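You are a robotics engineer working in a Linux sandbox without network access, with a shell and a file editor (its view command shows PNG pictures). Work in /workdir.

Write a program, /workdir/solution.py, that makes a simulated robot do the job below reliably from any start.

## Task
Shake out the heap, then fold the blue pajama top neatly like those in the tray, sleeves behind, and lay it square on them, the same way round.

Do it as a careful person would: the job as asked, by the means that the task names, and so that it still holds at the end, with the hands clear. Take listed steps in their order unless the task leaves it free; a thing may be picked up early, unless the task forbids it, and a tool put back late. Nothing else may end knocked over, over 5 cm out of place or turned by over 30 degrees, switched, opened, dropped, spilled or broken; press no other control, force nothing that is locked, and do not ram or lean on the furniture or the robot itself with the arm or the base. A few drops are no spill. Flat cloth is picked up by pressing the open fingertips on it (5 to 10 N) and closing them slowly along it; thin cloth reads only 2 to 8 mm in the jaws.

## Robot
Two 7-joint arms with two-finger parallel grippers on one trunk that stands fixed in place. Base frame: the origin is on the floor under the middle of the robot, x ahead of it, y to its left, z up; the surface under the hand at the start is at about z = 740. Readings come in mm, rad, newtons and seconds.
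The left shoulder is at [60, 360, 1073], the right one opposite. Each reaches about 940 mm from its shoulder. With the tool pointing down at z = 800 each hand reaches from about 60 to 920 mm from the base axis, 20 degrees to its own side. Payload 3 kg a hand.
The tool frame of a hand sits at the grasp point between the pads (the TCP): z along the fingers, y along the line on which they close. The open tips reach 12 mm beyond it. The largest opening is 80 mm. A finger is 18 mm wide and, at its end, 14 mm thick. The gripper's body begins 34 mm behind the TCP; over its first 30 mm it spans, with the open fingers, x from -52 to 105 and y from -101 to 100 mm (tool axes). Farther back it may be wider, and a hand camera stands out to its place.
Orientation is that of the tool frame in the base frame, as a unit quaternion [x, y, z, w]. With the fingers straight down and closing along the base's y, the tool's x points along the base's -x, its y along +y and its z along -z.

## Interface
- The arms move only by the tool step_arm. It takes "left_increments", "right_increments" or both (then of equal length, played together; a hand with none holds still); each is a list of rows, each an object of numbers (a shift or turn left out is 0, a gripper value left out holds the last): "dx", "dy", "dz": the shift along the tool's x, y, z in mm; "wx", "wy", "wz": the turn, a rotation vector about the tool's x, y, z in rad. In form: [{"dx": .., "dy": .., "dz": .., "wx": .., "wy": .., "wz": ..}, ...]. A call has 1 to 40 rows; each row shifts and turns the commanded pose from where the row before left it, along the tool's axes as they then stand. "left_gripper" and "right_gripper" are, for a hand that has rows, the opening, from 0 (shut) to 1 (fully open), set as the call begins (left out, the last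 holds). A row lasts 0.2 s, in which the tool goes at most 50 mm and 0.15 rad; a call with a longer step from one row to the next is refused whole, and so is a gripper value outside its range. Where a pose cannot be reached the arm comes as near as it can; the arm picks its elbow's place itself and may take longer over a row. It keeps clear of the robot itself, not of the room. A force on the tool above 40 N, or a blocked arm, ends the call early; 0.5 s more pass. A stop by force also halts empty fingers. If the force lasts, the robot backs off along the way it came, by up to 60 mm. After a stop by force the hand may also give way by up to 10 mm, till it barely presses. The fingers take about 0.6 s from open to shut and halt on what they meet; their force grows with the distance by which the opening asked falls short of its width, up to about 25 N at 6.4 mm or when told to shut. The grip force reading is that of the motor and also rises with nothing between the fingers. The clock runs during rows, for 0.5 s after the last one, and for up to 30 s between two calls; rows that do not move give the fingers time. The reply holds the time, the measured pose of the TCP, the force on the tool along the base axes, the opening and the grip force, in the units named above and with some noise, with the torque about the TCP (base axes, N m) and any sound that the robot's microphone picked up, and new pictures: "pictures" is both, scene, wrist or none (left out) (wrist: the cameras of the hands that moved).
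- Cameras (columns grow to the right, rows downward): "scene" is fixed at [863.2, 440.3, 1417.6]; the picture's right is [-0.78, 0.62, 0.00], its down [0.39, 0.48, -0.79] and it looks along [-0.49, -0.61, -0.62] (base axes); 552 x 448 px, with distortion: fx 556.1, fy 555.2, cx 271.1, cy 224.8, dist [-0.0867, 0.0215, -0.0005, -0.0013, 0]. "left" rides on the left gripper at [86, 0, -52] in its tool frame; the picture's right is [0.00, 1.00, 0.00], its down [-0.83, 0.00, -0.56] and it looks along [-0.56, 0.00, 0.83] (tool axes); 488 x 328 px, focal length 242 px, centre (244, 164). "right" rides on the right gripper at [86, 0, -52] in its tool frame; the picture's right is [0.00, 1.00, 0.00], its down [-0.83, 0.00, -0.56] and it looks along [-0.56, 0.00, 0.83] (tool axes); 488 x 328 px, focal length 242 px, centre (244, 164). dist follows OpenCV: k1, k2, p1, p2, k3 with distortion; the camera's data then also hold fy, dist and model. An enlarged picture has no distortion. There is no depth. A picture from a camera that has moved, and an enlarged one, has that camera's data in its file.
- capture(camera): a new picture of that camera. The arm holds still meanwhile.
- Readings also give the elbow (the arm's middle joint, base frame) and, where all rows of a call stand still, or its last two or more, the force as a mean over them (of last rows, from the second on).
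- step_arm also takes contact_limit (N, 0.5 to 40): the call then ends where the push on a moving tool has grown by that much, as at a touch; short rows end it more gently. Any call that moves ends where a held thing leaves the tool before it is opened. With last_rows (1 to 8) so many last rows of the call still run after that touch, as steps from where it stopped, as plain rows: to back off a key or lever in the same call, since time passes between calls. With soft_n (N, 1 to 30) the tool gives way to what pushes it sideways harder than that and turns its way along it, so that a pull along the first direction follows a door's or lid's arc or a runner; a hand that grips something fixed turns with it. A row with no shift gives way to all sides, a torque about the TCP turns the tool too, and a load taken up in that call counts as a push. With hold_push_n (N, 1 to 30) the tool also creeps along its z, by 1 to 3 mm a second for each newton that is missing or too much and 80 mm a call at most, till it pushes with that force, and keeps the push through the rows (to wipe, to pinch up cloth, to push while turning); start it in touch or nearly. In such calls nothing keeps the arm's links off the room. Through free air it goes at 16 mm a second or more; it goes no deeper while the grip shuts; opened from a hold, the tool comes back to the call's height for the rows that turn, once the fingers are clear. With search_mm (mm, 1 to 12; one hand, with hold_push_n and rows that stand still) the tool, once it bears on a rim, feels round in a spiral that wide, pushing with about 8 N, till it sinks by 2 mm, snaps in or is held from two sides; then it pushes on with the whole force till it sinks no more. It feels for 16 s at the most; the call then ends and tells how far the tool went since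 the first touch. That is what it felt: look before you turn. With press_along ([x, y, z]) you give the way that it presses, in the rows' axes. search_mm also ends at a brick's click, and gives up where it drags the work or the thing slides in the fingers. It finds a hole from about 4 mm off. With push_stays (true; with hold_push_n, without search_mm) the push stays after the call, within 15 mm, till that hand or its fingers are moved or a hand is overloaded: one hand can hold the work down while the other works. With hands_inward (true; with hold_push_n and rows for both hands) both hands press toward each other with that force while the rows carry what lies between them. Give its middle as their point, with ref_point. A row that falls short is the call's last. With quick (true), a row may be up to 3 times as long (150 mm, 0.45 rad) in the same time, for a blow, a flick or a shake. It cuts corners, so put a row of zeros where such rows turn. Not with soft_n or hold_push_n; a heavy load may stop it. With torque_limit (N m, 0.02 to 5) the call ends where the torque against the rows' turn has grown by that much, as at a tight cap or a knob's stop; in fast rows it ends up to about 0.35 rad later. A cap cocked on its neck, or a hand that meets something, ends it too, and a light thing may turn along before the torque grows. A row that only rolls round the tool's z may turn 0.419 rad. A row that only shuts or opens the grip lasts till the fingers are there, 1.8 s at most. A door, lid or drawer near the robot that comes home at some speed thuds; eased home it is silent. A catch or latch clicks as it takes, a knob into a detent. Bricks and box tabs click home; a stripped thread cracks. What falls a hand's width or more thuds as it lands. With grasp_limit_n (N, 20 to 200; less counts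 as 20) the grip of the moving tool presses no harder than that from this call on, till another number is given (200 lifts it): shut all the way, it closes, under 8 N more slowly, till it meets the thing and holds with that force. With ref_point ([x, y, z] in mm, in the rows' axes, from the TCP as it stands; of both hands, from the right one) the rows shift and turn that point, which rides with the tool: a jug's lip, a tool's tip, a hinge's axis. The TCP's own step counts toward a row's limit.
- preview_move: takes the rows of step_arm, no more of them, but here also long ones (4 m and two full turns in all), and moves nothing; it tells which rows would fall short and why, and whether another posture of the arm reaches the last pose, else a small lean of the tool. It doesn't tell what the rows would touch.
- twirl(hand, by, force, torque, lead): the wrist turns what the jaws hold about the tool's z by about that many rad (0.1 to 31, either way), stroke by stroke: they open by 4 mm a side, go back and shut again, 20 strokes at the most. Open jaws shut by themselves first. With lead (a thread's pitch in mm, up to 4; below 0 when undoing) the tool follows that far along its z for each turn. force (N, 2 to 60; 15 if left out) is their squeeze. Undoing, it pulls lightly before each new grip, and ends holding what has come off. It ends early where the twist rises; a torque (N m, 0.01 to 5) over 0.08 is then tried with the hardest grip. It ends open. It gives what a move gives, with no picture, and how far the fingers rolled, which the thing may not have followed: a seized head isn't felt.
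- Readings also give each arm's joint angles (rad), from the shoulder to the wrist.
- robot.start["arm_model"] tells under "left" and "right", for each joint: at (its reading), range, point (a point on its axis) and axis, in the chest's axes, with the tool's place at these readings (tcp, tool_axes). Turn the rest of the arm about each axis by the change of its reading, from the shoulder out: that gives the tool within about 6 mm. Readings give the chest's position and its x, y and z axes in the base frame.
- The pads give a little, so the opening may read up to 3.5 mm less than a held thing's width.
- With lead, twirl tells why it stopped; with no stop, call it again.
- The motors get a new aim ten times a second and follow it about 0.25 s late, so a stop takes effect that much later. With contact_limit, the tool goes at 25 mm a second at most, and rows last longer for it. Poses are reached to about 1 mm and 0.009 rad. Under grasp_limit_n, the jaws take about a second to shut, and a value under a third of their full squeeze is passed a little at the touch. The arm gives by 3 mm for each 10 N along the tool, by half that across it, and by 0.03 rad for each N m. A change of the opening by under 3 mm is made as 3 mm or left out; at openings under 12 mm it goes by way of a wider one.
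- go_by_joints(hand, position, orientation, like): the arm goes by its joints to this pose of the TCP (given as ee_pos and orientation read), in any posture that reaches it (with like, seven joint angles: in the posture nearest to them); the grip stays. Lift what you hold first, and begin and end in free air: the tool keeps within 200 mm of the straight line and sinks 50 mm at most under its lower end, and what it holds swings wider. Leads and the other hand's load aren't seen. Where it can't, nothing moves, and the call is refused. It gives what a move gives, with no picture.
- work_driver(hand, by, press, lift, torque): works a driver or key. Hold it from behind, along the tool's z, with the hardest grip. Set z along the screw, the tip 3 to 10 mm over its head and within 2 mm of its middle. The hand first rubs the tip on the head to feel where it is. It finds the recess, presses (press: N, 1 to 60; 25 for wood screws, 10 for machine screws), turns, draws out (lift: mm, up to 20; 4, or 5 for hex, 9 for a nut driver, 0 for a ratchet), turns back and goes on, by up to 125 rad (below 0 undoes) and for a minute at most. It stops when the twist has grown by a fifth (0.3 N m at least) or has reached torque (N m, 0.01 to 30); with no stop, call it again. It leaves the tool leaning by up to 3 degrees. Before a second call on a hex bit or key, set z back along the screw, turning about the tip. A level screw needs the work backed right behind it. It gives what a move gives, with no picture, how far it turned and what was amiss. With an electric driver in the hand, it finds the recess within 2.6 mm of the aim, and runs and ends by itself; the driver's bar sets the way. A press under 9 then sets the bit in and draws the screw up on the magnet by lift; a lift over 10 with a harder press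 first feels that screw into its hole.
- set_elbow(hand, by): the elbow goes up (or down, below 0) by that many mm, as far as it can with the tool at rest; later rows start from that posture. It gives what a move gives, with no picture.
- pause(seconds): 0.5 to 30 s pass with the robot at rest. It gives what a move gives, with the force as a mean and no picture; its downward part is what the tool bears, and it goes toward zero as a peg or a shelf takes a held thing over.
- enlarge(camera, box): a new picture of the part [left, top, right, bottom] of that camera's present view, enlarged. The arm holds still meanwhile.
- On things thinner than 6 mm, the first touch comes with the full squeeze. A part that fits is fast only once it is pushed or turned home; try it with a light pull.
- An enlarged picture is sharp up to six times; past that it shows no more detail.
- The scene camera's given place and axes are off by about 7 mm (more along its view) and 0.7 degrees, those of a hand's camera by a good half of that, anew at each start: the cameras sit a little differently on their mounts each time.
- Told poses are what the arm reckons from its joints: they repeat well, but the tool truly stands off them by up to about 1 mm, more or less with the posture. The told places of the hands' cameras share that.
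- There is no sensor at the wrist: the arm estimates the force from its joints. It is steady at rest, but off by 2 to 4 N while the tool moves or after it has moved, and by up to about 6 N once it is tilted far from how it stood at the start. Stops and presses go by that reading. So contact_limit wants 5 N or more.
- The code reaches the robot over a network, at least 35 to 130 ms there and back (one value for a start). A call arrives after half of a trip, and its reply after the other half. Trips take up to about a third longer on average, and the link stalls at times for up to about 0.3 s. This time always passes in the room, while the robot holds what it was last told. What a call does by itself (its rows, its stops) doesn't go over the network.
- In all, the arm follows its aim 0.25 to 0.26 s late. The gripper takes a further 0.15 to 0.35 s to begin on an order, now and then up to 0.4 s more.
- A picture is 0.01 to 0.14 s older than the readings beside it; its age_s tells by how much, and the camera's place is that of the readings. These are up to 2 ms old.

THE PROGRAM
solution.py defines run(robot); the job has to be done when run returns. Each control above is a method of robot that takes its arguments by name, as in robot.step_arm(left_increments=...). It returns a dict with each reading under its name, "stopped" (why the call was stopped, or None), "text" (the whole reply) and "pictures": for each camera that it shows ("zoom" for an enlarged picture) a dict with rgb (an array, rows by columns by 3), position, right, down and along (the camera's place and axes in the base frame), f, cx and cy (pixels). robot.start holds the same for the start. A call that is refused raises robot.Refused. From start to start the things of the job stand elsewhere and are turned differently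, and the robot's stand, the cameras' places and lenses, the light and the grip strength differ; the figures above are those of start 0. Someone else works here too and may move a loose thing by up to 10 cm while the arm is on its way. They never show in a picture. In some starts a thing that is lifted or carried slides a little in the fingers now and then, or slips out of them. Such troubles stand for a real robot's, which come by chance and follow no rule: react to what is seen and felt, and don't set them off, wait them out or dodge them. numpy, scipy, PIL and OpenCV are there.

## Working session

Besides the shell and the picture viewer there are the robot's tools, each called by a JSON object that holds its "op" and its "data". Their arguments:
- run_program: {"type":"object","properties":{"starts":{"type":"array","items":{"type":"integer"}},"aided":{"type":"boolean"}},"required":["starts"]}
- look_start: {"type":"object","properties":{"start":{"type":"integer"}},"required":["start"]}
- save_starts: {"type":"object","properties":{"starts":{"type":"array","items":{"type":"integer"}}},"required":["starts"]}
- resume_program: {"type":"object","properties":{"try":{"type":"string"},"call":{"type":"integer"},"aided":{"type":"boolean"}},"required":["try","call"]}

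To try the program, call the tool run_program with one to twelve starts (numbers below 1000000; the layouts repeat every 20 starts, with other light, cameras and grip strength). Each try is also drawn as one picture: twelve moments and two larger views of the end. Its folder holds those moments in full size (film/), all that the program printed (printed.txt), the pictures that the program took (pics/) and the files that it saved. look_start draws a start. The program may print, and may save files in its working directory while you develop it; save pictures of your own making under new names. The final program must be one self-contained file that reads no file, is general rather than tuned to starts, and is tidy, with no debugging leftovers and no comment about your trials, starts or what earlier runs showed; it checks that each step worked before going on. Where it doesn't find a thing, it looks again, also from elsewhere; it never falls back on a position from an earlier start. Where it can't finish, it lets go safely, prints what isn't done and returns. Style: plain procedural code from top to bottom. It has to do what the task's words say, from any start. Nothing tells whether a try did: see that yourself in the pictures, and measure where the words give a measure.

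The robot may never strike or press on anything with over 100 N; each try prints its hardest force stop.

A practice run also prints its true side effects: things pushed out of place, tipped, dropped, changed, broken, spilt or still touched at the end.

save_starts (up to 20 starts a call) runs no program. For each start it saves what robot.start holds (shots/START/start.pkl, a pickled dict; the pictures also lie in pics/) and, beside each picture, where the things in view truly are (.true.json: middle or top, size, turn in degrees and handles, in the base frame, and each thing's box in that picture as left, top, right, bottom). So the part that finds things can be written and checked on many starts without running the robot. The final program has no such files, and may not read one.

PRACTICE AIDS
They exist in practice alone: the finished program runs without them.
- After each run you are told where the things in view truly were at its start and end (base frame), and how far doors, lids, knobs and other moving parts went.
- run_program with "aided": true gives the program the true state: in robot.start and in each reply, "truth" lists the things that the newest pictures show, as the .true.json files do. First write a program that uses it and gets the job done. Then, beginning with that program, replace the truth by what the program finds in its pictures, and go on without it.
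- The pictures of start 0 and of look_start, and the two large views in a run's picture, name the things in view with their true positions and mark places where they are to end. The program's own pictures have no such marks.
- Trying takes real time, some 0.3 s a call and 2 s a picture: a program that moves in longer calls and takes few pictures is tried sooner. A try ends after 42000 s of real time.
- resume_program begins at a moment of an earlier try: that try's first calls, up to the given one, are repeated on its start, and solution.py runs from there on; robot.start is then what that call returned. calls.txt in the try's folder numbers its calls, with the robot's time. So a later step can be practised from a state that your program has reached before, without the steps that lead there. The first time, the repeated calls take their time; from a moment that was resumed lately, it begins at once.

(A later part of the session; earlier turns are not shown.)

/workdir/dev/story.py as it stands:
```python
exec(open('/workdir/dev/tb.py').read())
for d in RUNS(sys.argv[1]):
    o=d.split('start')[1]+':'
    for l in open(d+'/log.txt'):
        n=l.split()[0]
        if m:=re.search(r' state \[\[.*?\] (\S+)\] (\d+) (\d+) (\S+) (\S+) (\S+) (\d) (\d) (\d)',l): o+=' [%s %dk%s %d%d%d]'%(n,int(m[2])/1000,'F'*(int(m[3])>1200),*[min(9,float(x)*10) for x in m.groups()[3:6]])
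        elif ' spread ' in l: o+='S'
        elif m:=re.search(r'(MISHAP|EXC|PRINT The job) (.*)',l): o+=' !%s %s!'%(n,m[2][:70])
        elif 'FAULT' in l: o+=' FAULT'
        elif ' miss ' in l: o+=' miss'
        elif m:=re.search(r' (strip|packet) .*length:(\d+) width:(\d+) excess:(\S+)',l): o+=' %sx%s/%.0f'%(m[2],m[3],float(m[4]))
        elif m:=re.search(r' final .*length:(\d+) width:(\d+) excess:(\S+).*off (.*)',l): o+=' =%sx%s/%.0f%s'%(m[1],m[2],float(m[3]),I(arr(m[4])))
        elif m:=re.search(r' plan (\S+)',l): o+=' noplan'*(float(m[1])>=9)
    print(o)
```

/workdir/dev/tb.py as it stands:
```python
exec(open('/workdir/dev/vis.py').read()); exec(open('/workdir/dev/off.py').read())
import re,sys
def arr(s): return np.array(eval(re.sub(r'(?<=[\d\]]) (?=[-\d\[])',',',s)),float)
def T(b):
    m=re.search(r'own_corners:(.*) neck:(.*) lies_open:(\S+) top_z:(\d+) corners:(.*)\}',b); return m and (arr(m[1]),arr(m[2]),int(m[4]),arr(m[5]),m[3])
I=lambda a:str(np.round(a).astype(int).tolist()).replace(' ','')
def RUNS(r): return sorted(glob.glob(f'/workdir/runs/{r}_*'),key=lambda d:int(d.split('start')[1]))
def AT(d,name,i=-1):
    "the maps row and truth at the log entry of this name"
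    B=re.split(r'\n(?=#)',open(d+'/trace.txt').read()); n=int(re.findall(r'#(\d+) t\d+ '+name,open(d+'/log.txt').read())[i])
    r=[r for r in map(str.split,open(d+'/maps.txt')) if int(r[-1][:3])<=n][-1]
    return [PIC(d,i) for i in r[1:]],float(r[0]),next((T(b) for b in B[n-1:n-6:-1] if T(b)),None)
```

{"op": "run_program", "data": {"starts": [207,208,204,216,210,218,205,213,202,203,214,206], "aided": true}}

```text
start 207: the program ran to its end; ended at 542 s after 331 calls; force stops 0; side effects: none; picture: runs/025_start207/film.png
truly, at the start (base frame, mm): blue pajama top middle [651.0, -122.0, 772.0], its own corners (two of the hem, then the upper outer ends) [[577.0, -94.0, 741.0], [647.0, -116.0, 741.0], [657.0, -232.0, 741.0], [632.0, -29.0, 741.0]], the middle of its top edge [719.0, -176.0, 745.0], 20% lying open; folded red pajama top middle [382.0, -351.0, 776.0], turned -106.0 degrees; folded yellow pajama top middle [378.0, -358.0, 755.0], turned -109.0 degrees; valet tray middle [380.0, -355.0, 747.0], turned -107.0 degrees
truly, at the end (base frame, mm): blue pajama top middle [375.0, -350.0, 800.0], its own corners (two of the hem, then the upper outer ends) [[470.0, -344.0, 791.0], [420.0, -456.0, 788.0], [400.0, -343.0, 810.0], [392.0, -376.0, 795.0]], the middle of its top edge [490.0, -388.0, 788.0], 30% lying open; folded red pajama top middle [382.0, -350.0, 776.0], turned -106.0 degrees

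start 208: the program ran to its end; ended at 349 s after 258 calls; force stops 0; side effects: none; picture: runs/025_start208/film.png
truly, at the start (base frame, mm): blue pajama top middle [704.0, -213.0, 772.0], its own corners (two of the hem, then the upper outer ends) [[625.0, -205.0, 741.0], [698.0, -209.0, 741.0], [738.0, -318.0, 741.0], [662.0, -129.0, 741.0]], the middle of its top edge [784.0, -249.0, 745.0], 21% lying open; folded red pajama top middle [476.0, -488.0, 776.0], turned -92.0 degrees; folded yellow pajama top middle [475.0, -499.0, 755.0], turned -94.0 degrees; valet tray middle [475.0, -493.0, 747.0], turned -93.0 degrees
truly, at the end (base frame, mm): blue pajama top middle [470.0, -490.0, 799.0], its own corners (two of the hem, then the upper outer ends) [[567.0, -447.0, 793.0], [576.0, -566.0, 792.0], [478.0, -506.0, 792.0], [489.0, -447.0, 798.0]], the middle of its top edge [577.0, -496.0, 788.0], 27% lying open

start 204: the program ran to its end; ended at 281 s after 195 calls; force stops 0; side effects: none; picture: runs/025_start204/film.png
truly, at the start (base frame, mm): blue pajama top middle [694.0, 5.0, 772.0], its own corners (two of the hem, then the upper outer ends) [[616.0, -8.0, 741.0], [687.0, 7.0, 741.0], [753.0, -89.0, 741.0], [632.0, 76.0, 741.0]], the middle of its top edge [780.0, -10.0, 745.0], 20% lying open; folded red pajama top middle [532.0, -363.0, 776.0], turned -107.0 degrees; folded yellow pajama top middle [527.0, -371.0, 755.0], turned -110.0 degrees; valet tray middle [529.0, -368.0, 747.0], turned -108.0 degrees
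truly, at the end (base frame, mm): blue pajama top middle [525.0, -366.0, 801.0], its own corners (two of the hem, then the upper outer ends) [[629.0, -343.0, 792.0], [576.0, -450.0, 793.0], [518.0, -408.0, 803.0], [548.0, -338.0, 801.0]], the middle of its top edge [624.0, -413.0, 788.0], 28% lying open; folded red pajama top middle [532.0, -363.0, 776.0], turned -107.0 degrees; folded yellow pajama top middle [527.0, -370.0, 755.0], turned -110.0 degrees; valet tray middle [529.0, -368.0, 747.0], turned -108.0 degrees

start 216: the program ran to its end; ended at 255 s after 170 calls; force stops 0; side effects: none; picture: runs/025_start216/film.png
truly, at the start (base frame, mm): blue pajama top middle [710.0, 20.0, 772.0], its own corners (two of the hem, then the upper outer ends) [[634.0, 44.0, 741.0], [705.0, 26.0, 741.0], [721.0, -89.0, 741.0], [686.0, 112.0, 741.0]], the middle of its top edge [781.0, -31.0, 745.0], 21% lying open; folded red pajama top middle [547.0, -437.0, 776.0], turned -71.0 degrees; folded yellow pajama top middle [549.0, -442.0, 755.0], turned -74.0 degrees; valet tray middle [547.0, -442.0, 747.0], turned -73.0 degrees
truly, at the end (base frame, mm): blue pajama top middle [537.0, -442.0, 801.0], its own corners (two of the hem, then the upper outer ends) [[617.0, -380.0, 791.0], [616.0, -490.0, 788.0], [556.0, -493.0, 805.0], [545.0, -410.0, 806.0]], the middle of its top edge [648.0, -408.0, 788.0], 27% lying open; folded red pajama top middle [547.0, -437.0, 776.0], turned -71.0 degrees

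start 210: the program ran to its end; ended at 274 s after 175 calls; force stops 0; side effects: none; picture: runs/025_start210/film.png
truly, at the start (base frame, mm): blue pajama top middle [648.0, 53.0, 772.0], its own corners (two of the hem, then the upper outer ends) [[577.0, 17.0, 741.0], [640.0, 53.0, 741.0], [733.0, -18.0, 741.0], [567.0, 101.0, 741.0]], the middle of its top edge [734.0, 65.0, 745.0], 20% lying open; folded red pajama top middle [531.0, -363.0, 776.0], turned -100.0 degrees; folded yellow pajama top middle [528.0, -376.0, 755.0], turned -103.0 degrees; valet tray middle [529.0, -368.0, 747.0], turned -101.0 degrees
truly, at the end (base frame, mm): blue pajama top middle [521.0, -364.0, 800.0], its own corners (two of the hem, then the upper outer ends) [[630.0, -335.0, 789.0], [587.0, -431.0, 794.0], [533.0, -426.0, 802.0], [548.0, -338.0, 795.0]], the middle of its top edge [623.0, -399.0, 788.0], 27% lying open; folded red pajama top middle [531.0, -363.0, 776.0], turned -100.0 degrees; folded yellow pajama top middle [528.0, -376.0, 755.0], turned -103.0 degrees; valet tray middle [529.0, -368.0, 747.0], turned -101.0 degrees

start 218: the program ran to its end; ended at 256 s after 172 calls; force stops 0; side effects: none; picture: runs/025_start218/film.png
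truly, at the start (base frame, mm): blue pajama top middle [707.0, -31.0, 772.0], its own corners (two of the hem, then the upper outer ends) [[630.0, -12.0, 741.0], [701.0, -26.0, 741.0], [724.0, -140.0, 741.0], [677.0, 59.0, 741.0]], the middle of its top edge [780.0, -78.0, 745.0], 20% lying open; folded red pajama top middle [420.0, -304.0, 776.0], turned -92.0 degrees; folded yellow pajama top middle [418.0, -315.0, 755.0], turned -94.0 degrees; valet tray middle [419.0, -309.0, 747.0], turned -93.0 degrees
truly, at the end (base frame, mm): blue pajama top middle [413.0, -309.0, 800.0], its own corners (two of the hem, then the upper outer ends) [[514.0, -265.0, 788.0], [491.0, -357.0, 788.0], [427.0, -354.0, 804.0], [434.0, -272.0, 805.0]], the middle of its top edge [526.0, -304.0, 788.0], 28% lying open; folded red pajama top middle [420.0, -304.0, 776.0], turned -92.0 degrees; folded yellow pajama top middle [419.0, -315.0, 755.0], turned -94.0 degrees

start 205: the program ran to its end; ended at 273 s after 172 calls; force stops 0; side effects: none; picture: runs/025_start205/film.png
truly, at the start (base frame, mm): blue pajama top middle [623.0, -36.0, 772.0], its own corners (two of the hem, then the upper outer ends) [[544.0, -41.0, 741.0], [616.0, -32.0, 741.0], [673.0, -134.0, 741.0], [567.0, 41.0, 741.0]], the middle of its top edge [707.0, -58.0, 745.0], 21% lying open; folded red pajama top middle [477.0, -355.0, 776.0], turned -68.0 degrees; folded yellow pajama top middle [480.0, -362.0, 755.0], turned -71.0 degrees; valet tray middle [478.0, -360.0, 747.0], turned -70.0 degrees
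truly, at the end (base frame, mm): blue pajama top middle [469.0, -361.0, 800.0], its own corners (two of the hem, then the upper outer ends) [[541.0, -303.0, 790.0], [542.0, -363.0, 792.0], [539.0, -414.0, 788.0], [467.0, -334.0, 807.0]], the middle of its top edge [574.0, -319.0, 788.0], 28% lying open; folded red pajama top middle [477.0, -355.0, 776.0], turned -68.0 degrees; folded yellow pajama top middle [480.0, -362.0, 755.0], turned -71.0 degrees; valet tray middle [478.0, -360.0, 747.0], turned -70.0 degrees

start 213: the program ran to its end; ended at 265 s after 173 calls; force stops 0; side effects: none; picture: runs/025_start213/film.png
truly, at the start (base frame, mm): blue pajama top middle [656.0, -139.0, 772.0], its own corners (two of the hem, then the upper outer ends) [[577.0, -146.0, 741.0], [649.0, -135.0, 741.0], [708.0, -236.0, 741.0], [598.0, -64.0, 741.0]], the middle of its top edge [740.0, -159.0, 745.0], 20% lying open; folded red pajama top middle [455.0, -400.0, 776.0], turned -85.0 degrees; folded yellow pajama top middle [457.0, -406.0, 755.0], turned -88.0 degrees; valet tray middle [454.0, -406.0, 747.0], turned -86.0 degrees
truly, at the end (base frame, mm): blue pajama top middle [431.0, -402.0, 800.0], its own corners (two of the hem, then the upper outer ends) [[522.0, -363.0, 795.0], [526.0, -436.0, 791.0], [458.0, -449.0, 801.0], [464.0, -376.0, 797.0]], the middle of its top edge [548.0, -375.0, 788.0], 27% lying open; folded red pajama top middle [454.0, -401.0, 776.0], turned -85.0 degrees

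start 202: the program ran to its end; ended at 280 s after 192 calls; force stops 0; side effects: none; picture: runs/025_start202/film.png
truly, at the start (base frame, mm): blue pajama top middle [642.0, -27.0, 772.0], its own corners (two of the hem, then the upper outer ends) [[564.0, -41.0, 741.0], [635.0, -24.0, 741.0], [703.0, -118.0, 741.0], [577.0, 43.0, 741.0]], the middle of its top edge [728.0, -39.0, 745.0], 20% lying open; folded red pajama top middle [465.0, -348.0, 776.0], turned -82.0 degrees; valet tray middle [465.0, -353.0, 747.0], turned -83.0 degrees
truly, at the end (base frame, mm): blue pajama top middle [450.0, -357.0, 800.0], its own corners (two of the hem, then the upper outer ends) [[530.0, -291.0, 791.0], [520.0, -407.0, 792.0], [465.0, -417.0, 807.0], [481.0, -322.0, 797.0]], the middle of its top edge [571.0, -360.0, 788.0], 29% lying open; folded red pajama top middle [465.0, -348.0, 776.0], turned -82.0 degrees; folded yellow pajama top middle [467.0, -351.0, 755.0], turned -85.0 degrees; valet tray middle [465.0, -353.0, 747.0], turned -83.0 degrees

start 203: the program ran to its end; ended at 288 s after 198 calls; force stops 0; side effects: none; picture: runs/025_start203/film.png
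truly, at the start (base frame, mm): blue pajama top middle [686.0, -84.0, 772.0], its own corners (two of the hem, then the upper outer ends) [[609.0, -66.0, 741.0], [681.0, -79.0, 741.0], [707.0, -192.0, 741.0], [655.0, 5.0, 741.0]], the middle of its top edge [761.0, -129.0, 745.0], 20% lying open; folded red pajama top middle [436.0, -448.0, 776.0], turned -90.0 degrees; folded yellow pajama top middle [435.0, -457.0, 755.0], turned -92.0 degrees; valet tray middle [435.0, -453.0, 747.0], turned -91.0 degrees
truly, at the end (base frame, mm): blue pajama top middle [420.0, -446.0, 801.0], its own corners (two of the hem, then the upper outer ends) [[515.0, -416.0, 791.0], [502.0, -496.0, 790.0], [442.0, -476.0, 799.0], [449.0, -405.0, 796.0]], the middle of its top edge [530.0, -437.0, 789.0], 26% lying open

start 214: the program ran to its end; ended at 273 s after 191 calls; force stops 0; side effects: none; picture: runs/025_start214/film.png
truly, at the start (base frame, mm): blue pajama top middle [656.0, -23.0, 772.0], its own corners (two of the hem, then the upper outer ends) [[579.0, -6.0, 741.0], [651.0, -18.0, 741.0], [677.0, -131.0, 741.0], [624.0, 66.0, 741.0]], the middle of its top edge [731.0, -68.0, 745.0], 21% lying open; folded red pajama top middle [404.0, -434.0, 776.0], turned -116.0 degrees; folded yellow pajama top middle [398.0, -436.0, 755.0], turned -119.0 degrees; valet tray middle [401.0, -438.0, 747.0], turned -117.0 degrees
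truly, at the end (base frame, mm): blue pajama top middle [396.0, -431.0, 801.0], its own corners (two of the hem, then the upper outer ends) [[491.0, -445.0, 788.0], [446.0, -495.0, 793.0], [405.0, -475.0, 803.0], [424.0, -400.0, 808.0]], the middle of its top edge [499.0, -478.0, 788.0], 27% lying open

start 206: the program ran to its end; ended at 584 s after 394 calls; force stops 0; side effects: none; picture: runs/025_start206/film.png
truly, at the start (base frame, mm): blue pajama top middle [651.0, 21.0, 772.0], its own corners (two of the hem, then the upper outer ends) [[576.0, 47.0, 741.0], [646.0, 27.0, 741.0], [660.0, -89.0, 741.0], [629.0, 113.0, 741.0]], the middle of its top edge [721.0, -31.0, 745.0], 21% lying open; folded red pajama top middle [475.0, -322.0, 776.0], turned -95.0 degrees; valet tray middle [473.0, -327.0, 747.0], turned -96.0 degrees
truly, at the end (base frame, mm): blue pajama top middle [458.0, -316.0, 799.0], its own corners (two of the hem, then the upper outer ends) [[566.0, -288.0, 800.0], [541.0, -416.0, 790.0], [478.0, -350.0, 794.0], [499.0, -275.0, 795.0]], the middle of its top edge [571.0, -314.0, 792.0], 27% lying open; folded red pajama top middle [475.0, -322.0, 776.0], turned -95.0 degrees; folded yellow pajama top middle [473.0, -335.0, 755.0], turned -97.0 degrees; valet tray middle [473.0, -327.0, 747.0], turned -96.0 degrees
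```

```bash
cd /workdir && ls runs && ls dev src && wc -l src/*.py && python3 dev/story.py 025
```

```text
003_start0
004_start0
004_start13
004_start3
004_start6
005_start0
006_start0
007_start0
007_start12
007_start13
007_start14
007_start2
007_start3
007_start7
007_start8
008_start0
008_start12
008_start14
008_start16
008_start19
008_start2
008_start3
008_start4
008_start7
008_start8
009_start0
009_start12
009_start14
009_start16
009_start19
009_start2
009_start3
009_start4
009_start7
009_start8
010_start0
010_start1
010_start10
010_start12
010_start14
010_start16
010_start19
010_start2
010_start3
010_start4
010_start7
010_start8
011_start12
011_start19
011_start4
011_start8
012_start11
012_start18
012_start2
012_start5
012_start6
013_start21
013_start24
013_start27
013_start28
013_start29
013_start32
013_start33
013_start35
013_start37
013_start39
014_start0
014_start10
014_start11
014_start13
014_start14
014_start17
014_start18
014_start2
014_start3
014_start5
014_start6
014_start9
015_start1
015_start10
015_start12
015_start13
015_start15
015_start16
015_start17
015_start18
015_start19
015_start4
015_start7
015_start8
016_start0
016_start11
016_start12
016_start14
016_start17
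016_start19
016_start2
016_start3
016_start4
016_start5
016_start6
016_start9
017_start1
017_start10
017_start12
017_start13
017_start15
017_start16
017_start17
017_start18
017_start19
017_start4
017_start7
017_start8
018_start0
018_start11
018_start13
018_start14
018_start15
018_start17
018_start19
018_start2
018_start3
018_start5
018_start6
018_start9
019_start1001
019_start1004
019_start1007
019_start1008
019_start1010
019_start1011
019_start1012
019_start1015
019_start1016
019_start1017
019_start1018
019_start1019
020_start2000
020_start2002
020_start2003
020_start2005
020_start2006
020_start2008
020_start2009
020_start2011
020_start2013
020_start2014
020_start2016
020_start2019
021_start2008
022_start2008
023_start100
023_start101
023_start102
023_start103
023_start107
023_start108
023_start109
023_start112
023_start114
023_start117
023_start119
023_start128
024_start114
025_start202
025_start203
025_start204
025_start205
025_start206
025_start207
025_start208
025_start210
025_start213
025_start214
025_start216
025_start218
dev:
P.py
air_common.py
base0.py
build.py
calls.py
dry.py
e1.py
e2.py
e3.py
e4.py
e5.py
ed.py
ends.py
endshots.py
faults.py
fin.py
fin_020.png
fin_020.txt
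grid.py
grid.sh
gridshow.py
hook.py
imp.py
kin.py
lay.py
lg.sh
mont.py
off.py
ov.py
pin.py
pk.py
pr.py
probe.py
reh.py
reh.sh
res.py
rp.py
rv.py
sd.py
seq.py
sim.py
sk.py
sk2.py
solution_019.py
src_009
src_012
src_013
src_015
src_018
src_019
st.py
story.py
tab.py
tb.py
top.py
tr.py
tru.py
tru2.py
v1.py
v10.py
v11.py
v12.py
v13.py
v2.py
v3.py
v4.py
v5.py
v6.py
v7.py
v8.py
v9.py
vis.py
world.py

src:
a_head.py
b_move.py
c_see.py
d_look.py
e_work.py
   86 src/a_head.py
  212 src/b_move.py
  232 src/c_see.py
  108 src/d_look.py
  486 src/e_work.py
 1124 total
202: [#28 29k 002] [#49 94k 990]S [#68 140k 999] 439x171/6 FAULT !#107 injected slip! 438x169/11 438x169/11 214x179/2 =231x188/10[5,-9,3,26] =235x191/5[-6,-4,24,27] =246x183/9[9,1,16,15]
203: [#28 29k 330] [#49 93k 990]S [#67 139k 999] 436x166/9 214x177/8 FAULT !#129 injected slip! 220x177/6 =227x182/5[-5,11,9,-4] =221x176/11[-22,8,18,2] =233x174/7[-2,4,11,0]
204: [#26 29k 002] [#48 94k 990]S [#67 143k 999] 441x167/13 217x184/3 !#123 the top no longer lies where it was seen! 214x184/3 =220x183/10[-3,-1,-1,18] =221x184/11[-14,-3,13,23] =230x185/8[5,6,1,8]
205: [#26 27k 002] [#48 89k 990]S [#67 131k 978] 438x153/22 215x178/7 =227x177/16[0,2,-1,11] =227x177/17[-6,4,7,10] =232x179/15[1,1,2,15]
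206: [#29 27k 520] [#52 86k 990]S [#71 133k 988] 442x165/17 214x179/9 FAULT !#137 injected slip! 248x165/22 !#152 the folded top did not get onto the pile! [#169 34k 005] [#191 46k 131] [#212 47k 044] [#239 84kF 129] [#264 108k 950]S [#284 133k 989] 442x159/7 212x168/4 =219x184/13[-17,11,13,7] =220x183/13[-23,13,17,7] =229x188/12[-5,13,9,9]
207: [#29 28k 520] [#54 59k 950] [#80 99k 890]S [#99 115k 990]S [#119 128kF 069] [#140 62k 741] [#161 52k 254] [#185 105kF 790] noplanSS [#203 132kF 699]S [#224 134k 979] 425x169/8 220x178/2 =235x185/8[13,-11,-1,22] =234x185/9[-1,-5,14,21] =242x191/11[11,7,7,12]
208: [#33 28k 002] [#61 93k 990]S [#88 141k 999] 445x162/11 225x174/3 =219x189/10[-8,-4,4,24] =218x188/11[-18,-4,14,26] =220x186/10[2,2,-2,16] =223x186/11[-8,2,6,18] =227x184/11[0,6,2,14]
210: [#26 29k 002] [#48 97k 990]S [#66 141k 999] 444x171/4 222x177/4 =222x182/10[-12,5,9,11] =219x181/11[-22,5,18,12] =226x178/12[1,4,4,8]
213: [#27 28k 002] [#48 91k 990]S [#66 139k 999] 439x156/6 211x158/7 =231x166/13[-3,13,10,-12] =219x165/14[-24,12,27,-8] =236x168/5[-1,0,14,-6]
214: [#27 28k 420] [#49 90k 990]S [#67 136k 999] FAULT !#90 injected slip! 432x250/43 432x166/4 207x168/7 =228x172/4[2,-5,3,3] =227x174/6[-5,-6,9,4] =236x175/7[6,-1,4,0]
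216: [#26 29k 430] [#47 92k 990]S [#65 138k 999] 441x164/11 209x174/6 =221x173/9[-10,1,5,0] =219x172/9[-20,1,13,0] =228x171/7[2,-3,4,0]
218: [#29 29k 420] [#50 93k 990]S [#68 138k 999] 440x166/6 218x174/4 =225x176/8[0,-6,4,12] =226x180/6[-10,-4,12,10] =233x184/5[8,2,2,2]
```

```bash
cd /workdir && cat src/a_head.py src/b_move.py
```

```text
"""Shake out the blue pajama top, fold it and lay it on the pile in the tray.

Lengths are in mm and angles in degrees. A hand's pose is [x, y, z, yaw, lean_x, lean_y]:
at yaw 0 the fingers close along the base's y, and the lean tells which way they point.
A garment's frame is (origin, heading): u runs from the collar to the hem, v across.
"""
import cv2
import numpy as np
from scipy import ndimage, optimize, spatial
from scipy.spatial.transform import Rotation

HANDS = ("left", "right")
SIDE = {"left": 1, "right": -1}
SHOULDER = {hand: np.array([60.0, 360.0 * SIDE[hand], 1073.0]) for hand in HANDS}
REACH = 932.0
FINGERTIP = 14.0
HANDS_APART = 120.0
FINGERS_DOWN = np.diag([-1.0, 1.0, -1.0])
TABLE_Z = 740.0
PILE_RIM = 6.0  # how far the pile's outline lies outside the rectangle that is measured on it

# Balls (x, y, z, radius, berth) that cover a gripper with its camera, in the tool frame, and the
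# forearm, from the wrist joint back (x) and to the left (y). The berth is what the robot keeps
# clear around them; where it lacks that room, it swings an elbow out wide.
HAND_BALLS = np.array([[0, -72, -64, 34, 36], [0, 72, -64, 34, 36], [0, 0, -72, 48, 32], [84, 0, -55, 26, 15],
                       [62, 0, -122, 26, 15], [0, 0, -135, 50, 36], [0, 0, -195, 52, 41], [0, 0, -242, 52, 30]])
FOREARM_BALLS = np.array([[0, 0, 0, 52, 48], [0, 80, 0, 55, 0], [90, 0, 0, 30, 58], [100, 80, 0, 35, 0],
                          [180, 30, 0, 55, 42], [270, 0, 0, 60, 50], [370, 0, 0, 110, 20]])
RADII, BERTHS = np.vstack([HAND_BALLS, FOREARM_BALLS])[:, 3:].T
COLUMN_BALLS = np.array([[0, 0, 0, 110], [0, 0, -130, 90], [0, 0, -250, 90]])

# The map of the table as seen from above.
CELL = 2.0
MAP_X = np.arange(120.0, 1100.0, CELL)
MAP_Y = np.arange(-800.0, 700.0, CELL)
MAP_XY = np.stack(np.meshgrid(MAP_X, MAP_Y, indexing="ij"), -1)

# The cut of the top: half of its outline (u, v) when it lies flat.
LENGTH = 431.0
HALF_WIDTH = 158.0
OUTLINE = {
    "yoke": [(16, 0), (13, 28), (0, 53), (17, 72), (42, 135)],
    "sleeve": [(42, 135), (103, 247), (180, 201), (173, 161)],
    "side": [(200, HALF_WIDTH), (LENGTH, HALF_WIDTH)],
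    "hem": [(LENGTH, HALF_WIDTH), (LENGTH, 0)],
}
PRINT_ASIDE = -14.0
LEEWAY = {"hem": 18, "side": 12, "yoke": 14}
WORKING_ROOM = np.array([(0, 53), (42, 135), (103, 220), (260, 190), (LENGTH - 30, 190), (LENGTH, 160)])
CUFF_GRIP = np.array([110.0, 205.0])
HEM_GRIP = np.array([LENGTH - 16, HALF_WIDTH - 16])

# The robot's latest readings, and what it has seen of the pile and the table.
NOW = {}
SCENE = {}


# ---------------------------------------------------------------- geometry

def unit(angle):
    return np.array([np.cos(np.radians(angle)), np.sin(np.radians(angle))])


def heading(vector):
    return float(np.degrees(np.arctan2(vector[1], vector[0])))


def wrap(angle, period=360.0):
    return (angle + period / 2) % period - period / 2


def to_base(frame, uv):
    return frame[0] + np.asarray(uv, float) @ np.array([unit(frame[1]), unit(frame[1] + 90)])


def to_frame(frame, xy):
    return (np.asarray(xy, float) - frame[0]) @ np.array([unit(frame[1]), unit(frame[1] + 90)]).T


def along_line(corners, spacing=6.0):
    """Evenly spaced points on a polyline."""
    corners = np.asarray(corners, float)
    run_length = np.r_[0, np.cumsum(np.linalg.norm(np.diff(corners, axis=0), axis=1))]
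    at = np.arange(spacing / 2, run_length[-1], spacing)
    return np.stack([np.interp(at, run_length, corners[:, i]) for i in (0, 1)], -1)


# ---------------------------------------------------------------- moving

def lean_matrix(lean):
    lean = np.asarray(lean, float)
    turn = np.stack([lean[..., 1], -lean[..., 0], np.zeros(lean.shape[:-1])], -1)
    return Rotation.from_rotvec(turn, degrees=True).as_matrix()


def tool_axes(pose):
    pose = np.asarray(pose, float)
    yaw = Rotation.from_rotvec(pose[..., 3:4] * [0, 0, 1], degrees=True).as_matrix()
    return lean_matrix(pose[..., 4:]) @ yaw @ FINGERS_DOWN


def pose_of(hand):
    axes = Rotation.from_quat(NOW[hand + "_orientation"]).as_matrix()
    lean = np.degrees(np.arccos(np.clip(-axes[2, 2], -1, 1))) * unit(heading(axes[:, 2]))
    yaw = heading(-(lean_matrix(lean).T @ axes)[:, 0])
    return np.array([*NOW[hand + "_ee_pos"], wrap(yaw + 70 * SIDE[hand]) - 70 * SIDE[hand], *lean])


def shifted(poses, shift):
    return {hand: pose + np.r_[shift, 0, 0, 0] for hand, pose in poses.items()}


def raised(poses, by):
    return shifted(poses, [0, 0, by])


def backed_off(pose):
    """The pose from which a hand comes down to a pinch."""
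    return np.concatenate([pose[..., :3] + [0, 0, 50] - 70 * tool_axes(pose)[..., 2], pose[..., 3:]], -1)


def normed(vectors):
    return vectors / np.linalg.norm(vectors, axis=-1, keepdims=True)


def beyond(value, limit, scale):
    return (np.maximum((value - limit) / scale, 0)) ** 2


def arm_shape(hand, poses):
    """For each pose, with the elbow up: the balls that cover the arm, and how hard the pose is on its joints."""
    axes = tool_axes(poses)
    fingers = axes[..., 2]
    flange = poses[:, :3] - 207 * fingers - SHOULDER[hand]
    axle = normed(np.cross([0, 0, 1], flange))
    for _ in range(2):
        offset = normed(np.cross(fingers, axle))
        wrist = flange - 88 * offset
        reach = np.linalg.norm(wrist, axis=1, keepdims=True)
        bend = 0.21 + np.arccos(np.clip((reach ** 2 + 393 ** 2 - 327 ** 2) / (2 * 393 * reach), -1, 0.99))
        left = normed(np.cross([0, 0, 1], wrist))
        forearm = (np.cos(bend) * wrist + np.sin(bend) * np.cross(left, wrist)) / reach
        bent = np.sum(np.cross(forearm, fingers) * left, 1)
        axle = np.cross(forearm, fingers) + (0.5 - np.minimum(bent, 0))[:, None] * left
    balls = np.hstack([poses[:, None, :3] + HAND_BALLS[:, :3] @ axes.transpose(0, 2, 1),
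                       (SHOULDER[hand] + wrist)[:, None] + FOREARM_BALLS[:, :2] @ np.stack([-forearm, normed(axle)], 1)])
    wind = np.degrees(np.arctan2(-np.sum(offset * axes[..., 1], 1), -np.sum(offset * axes[..., 0], 1)))
    rough = poses[:, 3] - np.degrees(np.arctan2(wrist[:, 1], wrist[:, 0]))
    wind = SIDE[hand] * (rough + wrap(wind - rough))
    straight = 1.2 * np.abs(np.sum(fingers * left, 1)) - bent
    return balls, np.stack([beyond(reach[:, 0], 670, 22), beyond(np.linalg.norm(wrist * [1, 1, 0.6], axis=1), 262, -15),
                            beyond(np.abs(wind + 45), 115, 18), beyond(straight, -0.2, 0.2)], 1)


def awkwardness(pairs, floor):
    """For each pair of poses: measures of how near the arms come to their limits, each other, the walls and the floor."""
    (left, left_strain), (right, right_strain) = (arm_shape(hand, pairs[:, i]) for i, hand in enumerate(HANDS))
    room = RADII + BERTHS
    apart = (np.linalg.norm(left[:, :, None] - right[:, None], axis=-1) - room).min(2) - room
    measures = [left_strain, right_strain, beyond(apart, 28, -9)]
    for balls, other in ((left, "right"), (right, "left")):
        column = np.linalg.norm(balls[:, :, None] - SHOULDER[other] - COLUMN_BALLS[:, :3], axis=-1) - COLUMN_BALLS[:, 3]
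        off_pile = np.maximum(outside(SCENE["pile"], balls[..., :2]), balls[..., 2] - SCENE["top"])
        height = np.minimum((balls[..., 2] - RADII).min(1) - floor, (off_pile - RADII).min(1))
        measures += [beyond((column.min(2) - room).min(1), 28, -9), beyond(height, 8, -6),
                     beyond((balls[..., 1] + RADII).max(1), SCENE["left"] - 15, 12),
                     beyond((balls[..., 1] - RADII).min(1), SCENE["right"] + 15, -12)]
    return np.column_stack(measures)


def easy_pose(hand, place, yaw):
    """A pose for one hand by itself: upright, but leaning a little where it is near its shoulder or far from it."""
    arm = np.asarray(place[:2]) - SHOULDER[hand][:2]
    lean = np.interp(np.linalg.norm(arm), [250, 360], [-26, 0]) + np.interp(np.linalg.norm([*arm, place[2] - 850]), [730, 870], [0, 33])
    return np.r_[place, yaw, lean * normed(arm)]


def parked(y=0):
    return {hand: easy_pose(hand, [570, y + 270 * SIDE[hand], 1170], -90 * SIDE[hand]) for hand in HANDS}


def within_reach(pair):
    """A pair of places, drawn in together if one of them lies beyond its arm's reach."""
    for place, hand in zip(pair, HANDS):
        arm = place - SHOULDER[hand]
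        excess = np.linalg.norm(arm[:2]) - np.sqrt(REACH ** 2 - arm[2] ** 2)
        pair = pair - max(excess, 0) * np.r_[normed(arm[:2]), 0]
    return pair


def plan_course(places, closing, slack, turning=True):
    """Poses for both hands that pinch at the first pair of places and take the cloth through the others.

    The fingers close along the heading closing, give or take the slack, and then turn with the line
    between the hands. They lean only as far as reach and room demand. None if that can't be done.
    """
    places = np.array([places[0], *map(within_reach, places[1:])])
    count = len(places)
    turns = turning * np.unwrap([heading(left - right) for left, right in places], period=360)
    floor = np.minimum(places[:, :, 2].min(1), places[count // 2:, :, 2].min())
    level = np.r_[2, 0.15 * (places[1:, :, 2].min(1) < floor[1:] + 15)][:, None]

    def pairs_of(values):
        yaws = values[:, None, :2, None] + (turns - turns[0])[:, None, None]
        leans = values[:, 2:].reshape(-1, count, 2, 2)
        upward = lean_matrix(leans.reshape(-1, 2))[:, :, 2].reshape(-1, count, 2, 3)
        return np.concatenate([places + FINGERTIP * (upward - [0, 0, 1]), yaws, leans], -1)

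    def faults(values):
        pairs = pairs_of(values)
        yaws, leans = pairs[..., 3], pairs[..., 4:]
        pitch, roll = (np.sum(leans * np.moveaxis(unit(yaws + turn), 0, -1), -1) for turn in (0, 90))
        parts = [awkwardness(pairs.reshape(-1, 2, 6), np.tile(floor, len(values))),
                 awkwardness(backed_off(pairs[:, 0].reshape(-1, 6)).reshape(-1, 2, 6), floor[0]),
                 leans / 45, np.diff(leans, axis=1) / 20, (pitch - pitch[:, :1]) / 25, roll * level,
                 wrap(yaws[:, 0] + 90 - closing, 180) / slack]
        return np.hstack([part.reshape(len(values), -1) for part in parts])

    def slopes(values):
        both = faults(values + 0.05 * np.eye(len(values) + 1, len(values)))
        return (both[:-1] - both[-1]).T / 0.05

    choices = [wrap(closing + np.array([90, 270]) + 70 * SIDE[hand]) - 70 * SIDE[hand] for hand in HANDS]
    fits = [optimize.least_squares(lambda values: faults(values[None])[0], np.r_[left, right, [0, -15, 0, 15] * count],
                                   slopes, ftol=0.003, max_nfev=40, x_scale=10.0) for left in choices[0] for right in choices[1]]
    pairs = pairs_of(min(fits, key=lambda fit: fit.cost).x[None])[0]
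    note("plan", awkwardness(pairs, floor).max(), np.unravel_index(awkwardness(pairs, floor).argmax(), awkwardness(pairs, floor).shape), pairs[0])
    return [dict(zip(HANDS, pair)) for pair in pairs] if awkwardness(pairs, floor).max() < 13 else None


def play(robot, paths, grip=None, **settings):
    """One step_arm call that takes each hand through its poses; returns why it stopped, or None."""
    for hand, path in paths.items():
        path = np.array([pose_of(hand), *path])
        axes = tool_axes(path)
        shifts = np.einsum("nij,ni->nj", axes[:-1], np.diff(path[:, :3], axis=0))
        turns = Rotation.from_matrix(axes[:-1].transpose(0, 2, 1) @ axes[1:]).as_rotvec()
        settings[hand + "_increments"] = [dict(zip(("dx", "dy", "dz", "wx", "wy", "wz"), row))
                                          for row in np.round(np.hstack([shifts, turns]), 5).tolist()]
        if grip is not None:
            settings[hand + "_gripper"] = grip / 80.0
    NOW.update(robot.step_arm(**settings))
    return NOW["stopped"]


def hold_still(robot, hands, rows, **settings):
    return play(robot, {hand: [pose_of(hand)] * rows for hand in hands}, **settings)


def rows_through(waypoints, step):
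    paths = {hand: [pose_of(hand)] for hand in waypoints[0]}
    for goal in waypoints:
        changes = [goal[hand] - path[-1] for hand, path in paths.items()]
        count = max(max(np.linalg.norm(c[:3]) / step, np.linalg.norm(c[3:]) / 7.5) for c in changes)
        for hand, path in paths.items():
            path.extend(np.linspace(path[-1], goal[hand], int(count) + 2)[1:])
    return {hand: path[1:] for hand, path in paths.items()}


def cramped(hand, poses):
    """Whether these poses take the elbow near a wall, or near where one may be."""
    elbows = arm_shape(hand, np.array(poses))[0][:, -1]
    return (SIDE[hand] * (SCENE.get(hand, 0) - elbows[:, 1])).min() < 190


def keep_elbow_up(robot, hand):
    pose = pose_of(hand)
    wrist = arm_shape(hand, pose[None])[0][0, len(HAND_BALLS)] - SHOULDER[hand]
    outward = (NOW[hand + "_elbow"] - SHOULDER[hand])[:2] @ unit(heading(wrist) + 90 * SIDE[hand])
    if not -60 < outward < (15 if cramped(hand, [pose]) else 60) and NOW[hand + "_joint angles"][5] > 0.6:
        NOW.update(robot.set_elbow(hand=hand, by=200))


def move(robot, *waypoints, step=42.0, **settings):
    """Take the hands through the waypoints, keeping the elbows up; raises RuntimeError if they don't get there."""
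    paths = rows_through(waypoints, step)
    while any(paths.values()):
        rows = 5 if any(cramped(hand, path[:24]) for hand, path in paths.items()) else 24
        part = {hand: path[:rows] for hand, path in paths.items()}
        stopped = play(robot, part, **settings)
        if stopped:
            raise RuntimeError(stopped)
        for hand, path in part.items():
            if np.linalg.norm(pose_of(hand)[:3] - path[-1][:3]) > 20:
                raise RuntimeError(f"the {hand} hand fell short of its goal")
            keep_elbow_up(robot, hand)
        paths = {hand: path[rows:] for hand, path in paths.items()}


def press(robot, hands, push):
    """Let the fingertips creep down till they bear on something with this force; returns how that force reads."""
    reading = push + float(np.clip(np.mean([NOW[hand + "_contact_force"][2] for hand in hands]), -2, 2.5))
    for _ in range(12):
        hold_still(robot, hands, 3, hold_push_n=reading)
        if all(NOW[hand + "_contact_force"][2] > reading - 2.3 for hand in hands):
            return reading
    raise RuntimeError("the fingertips touched nothing")
```

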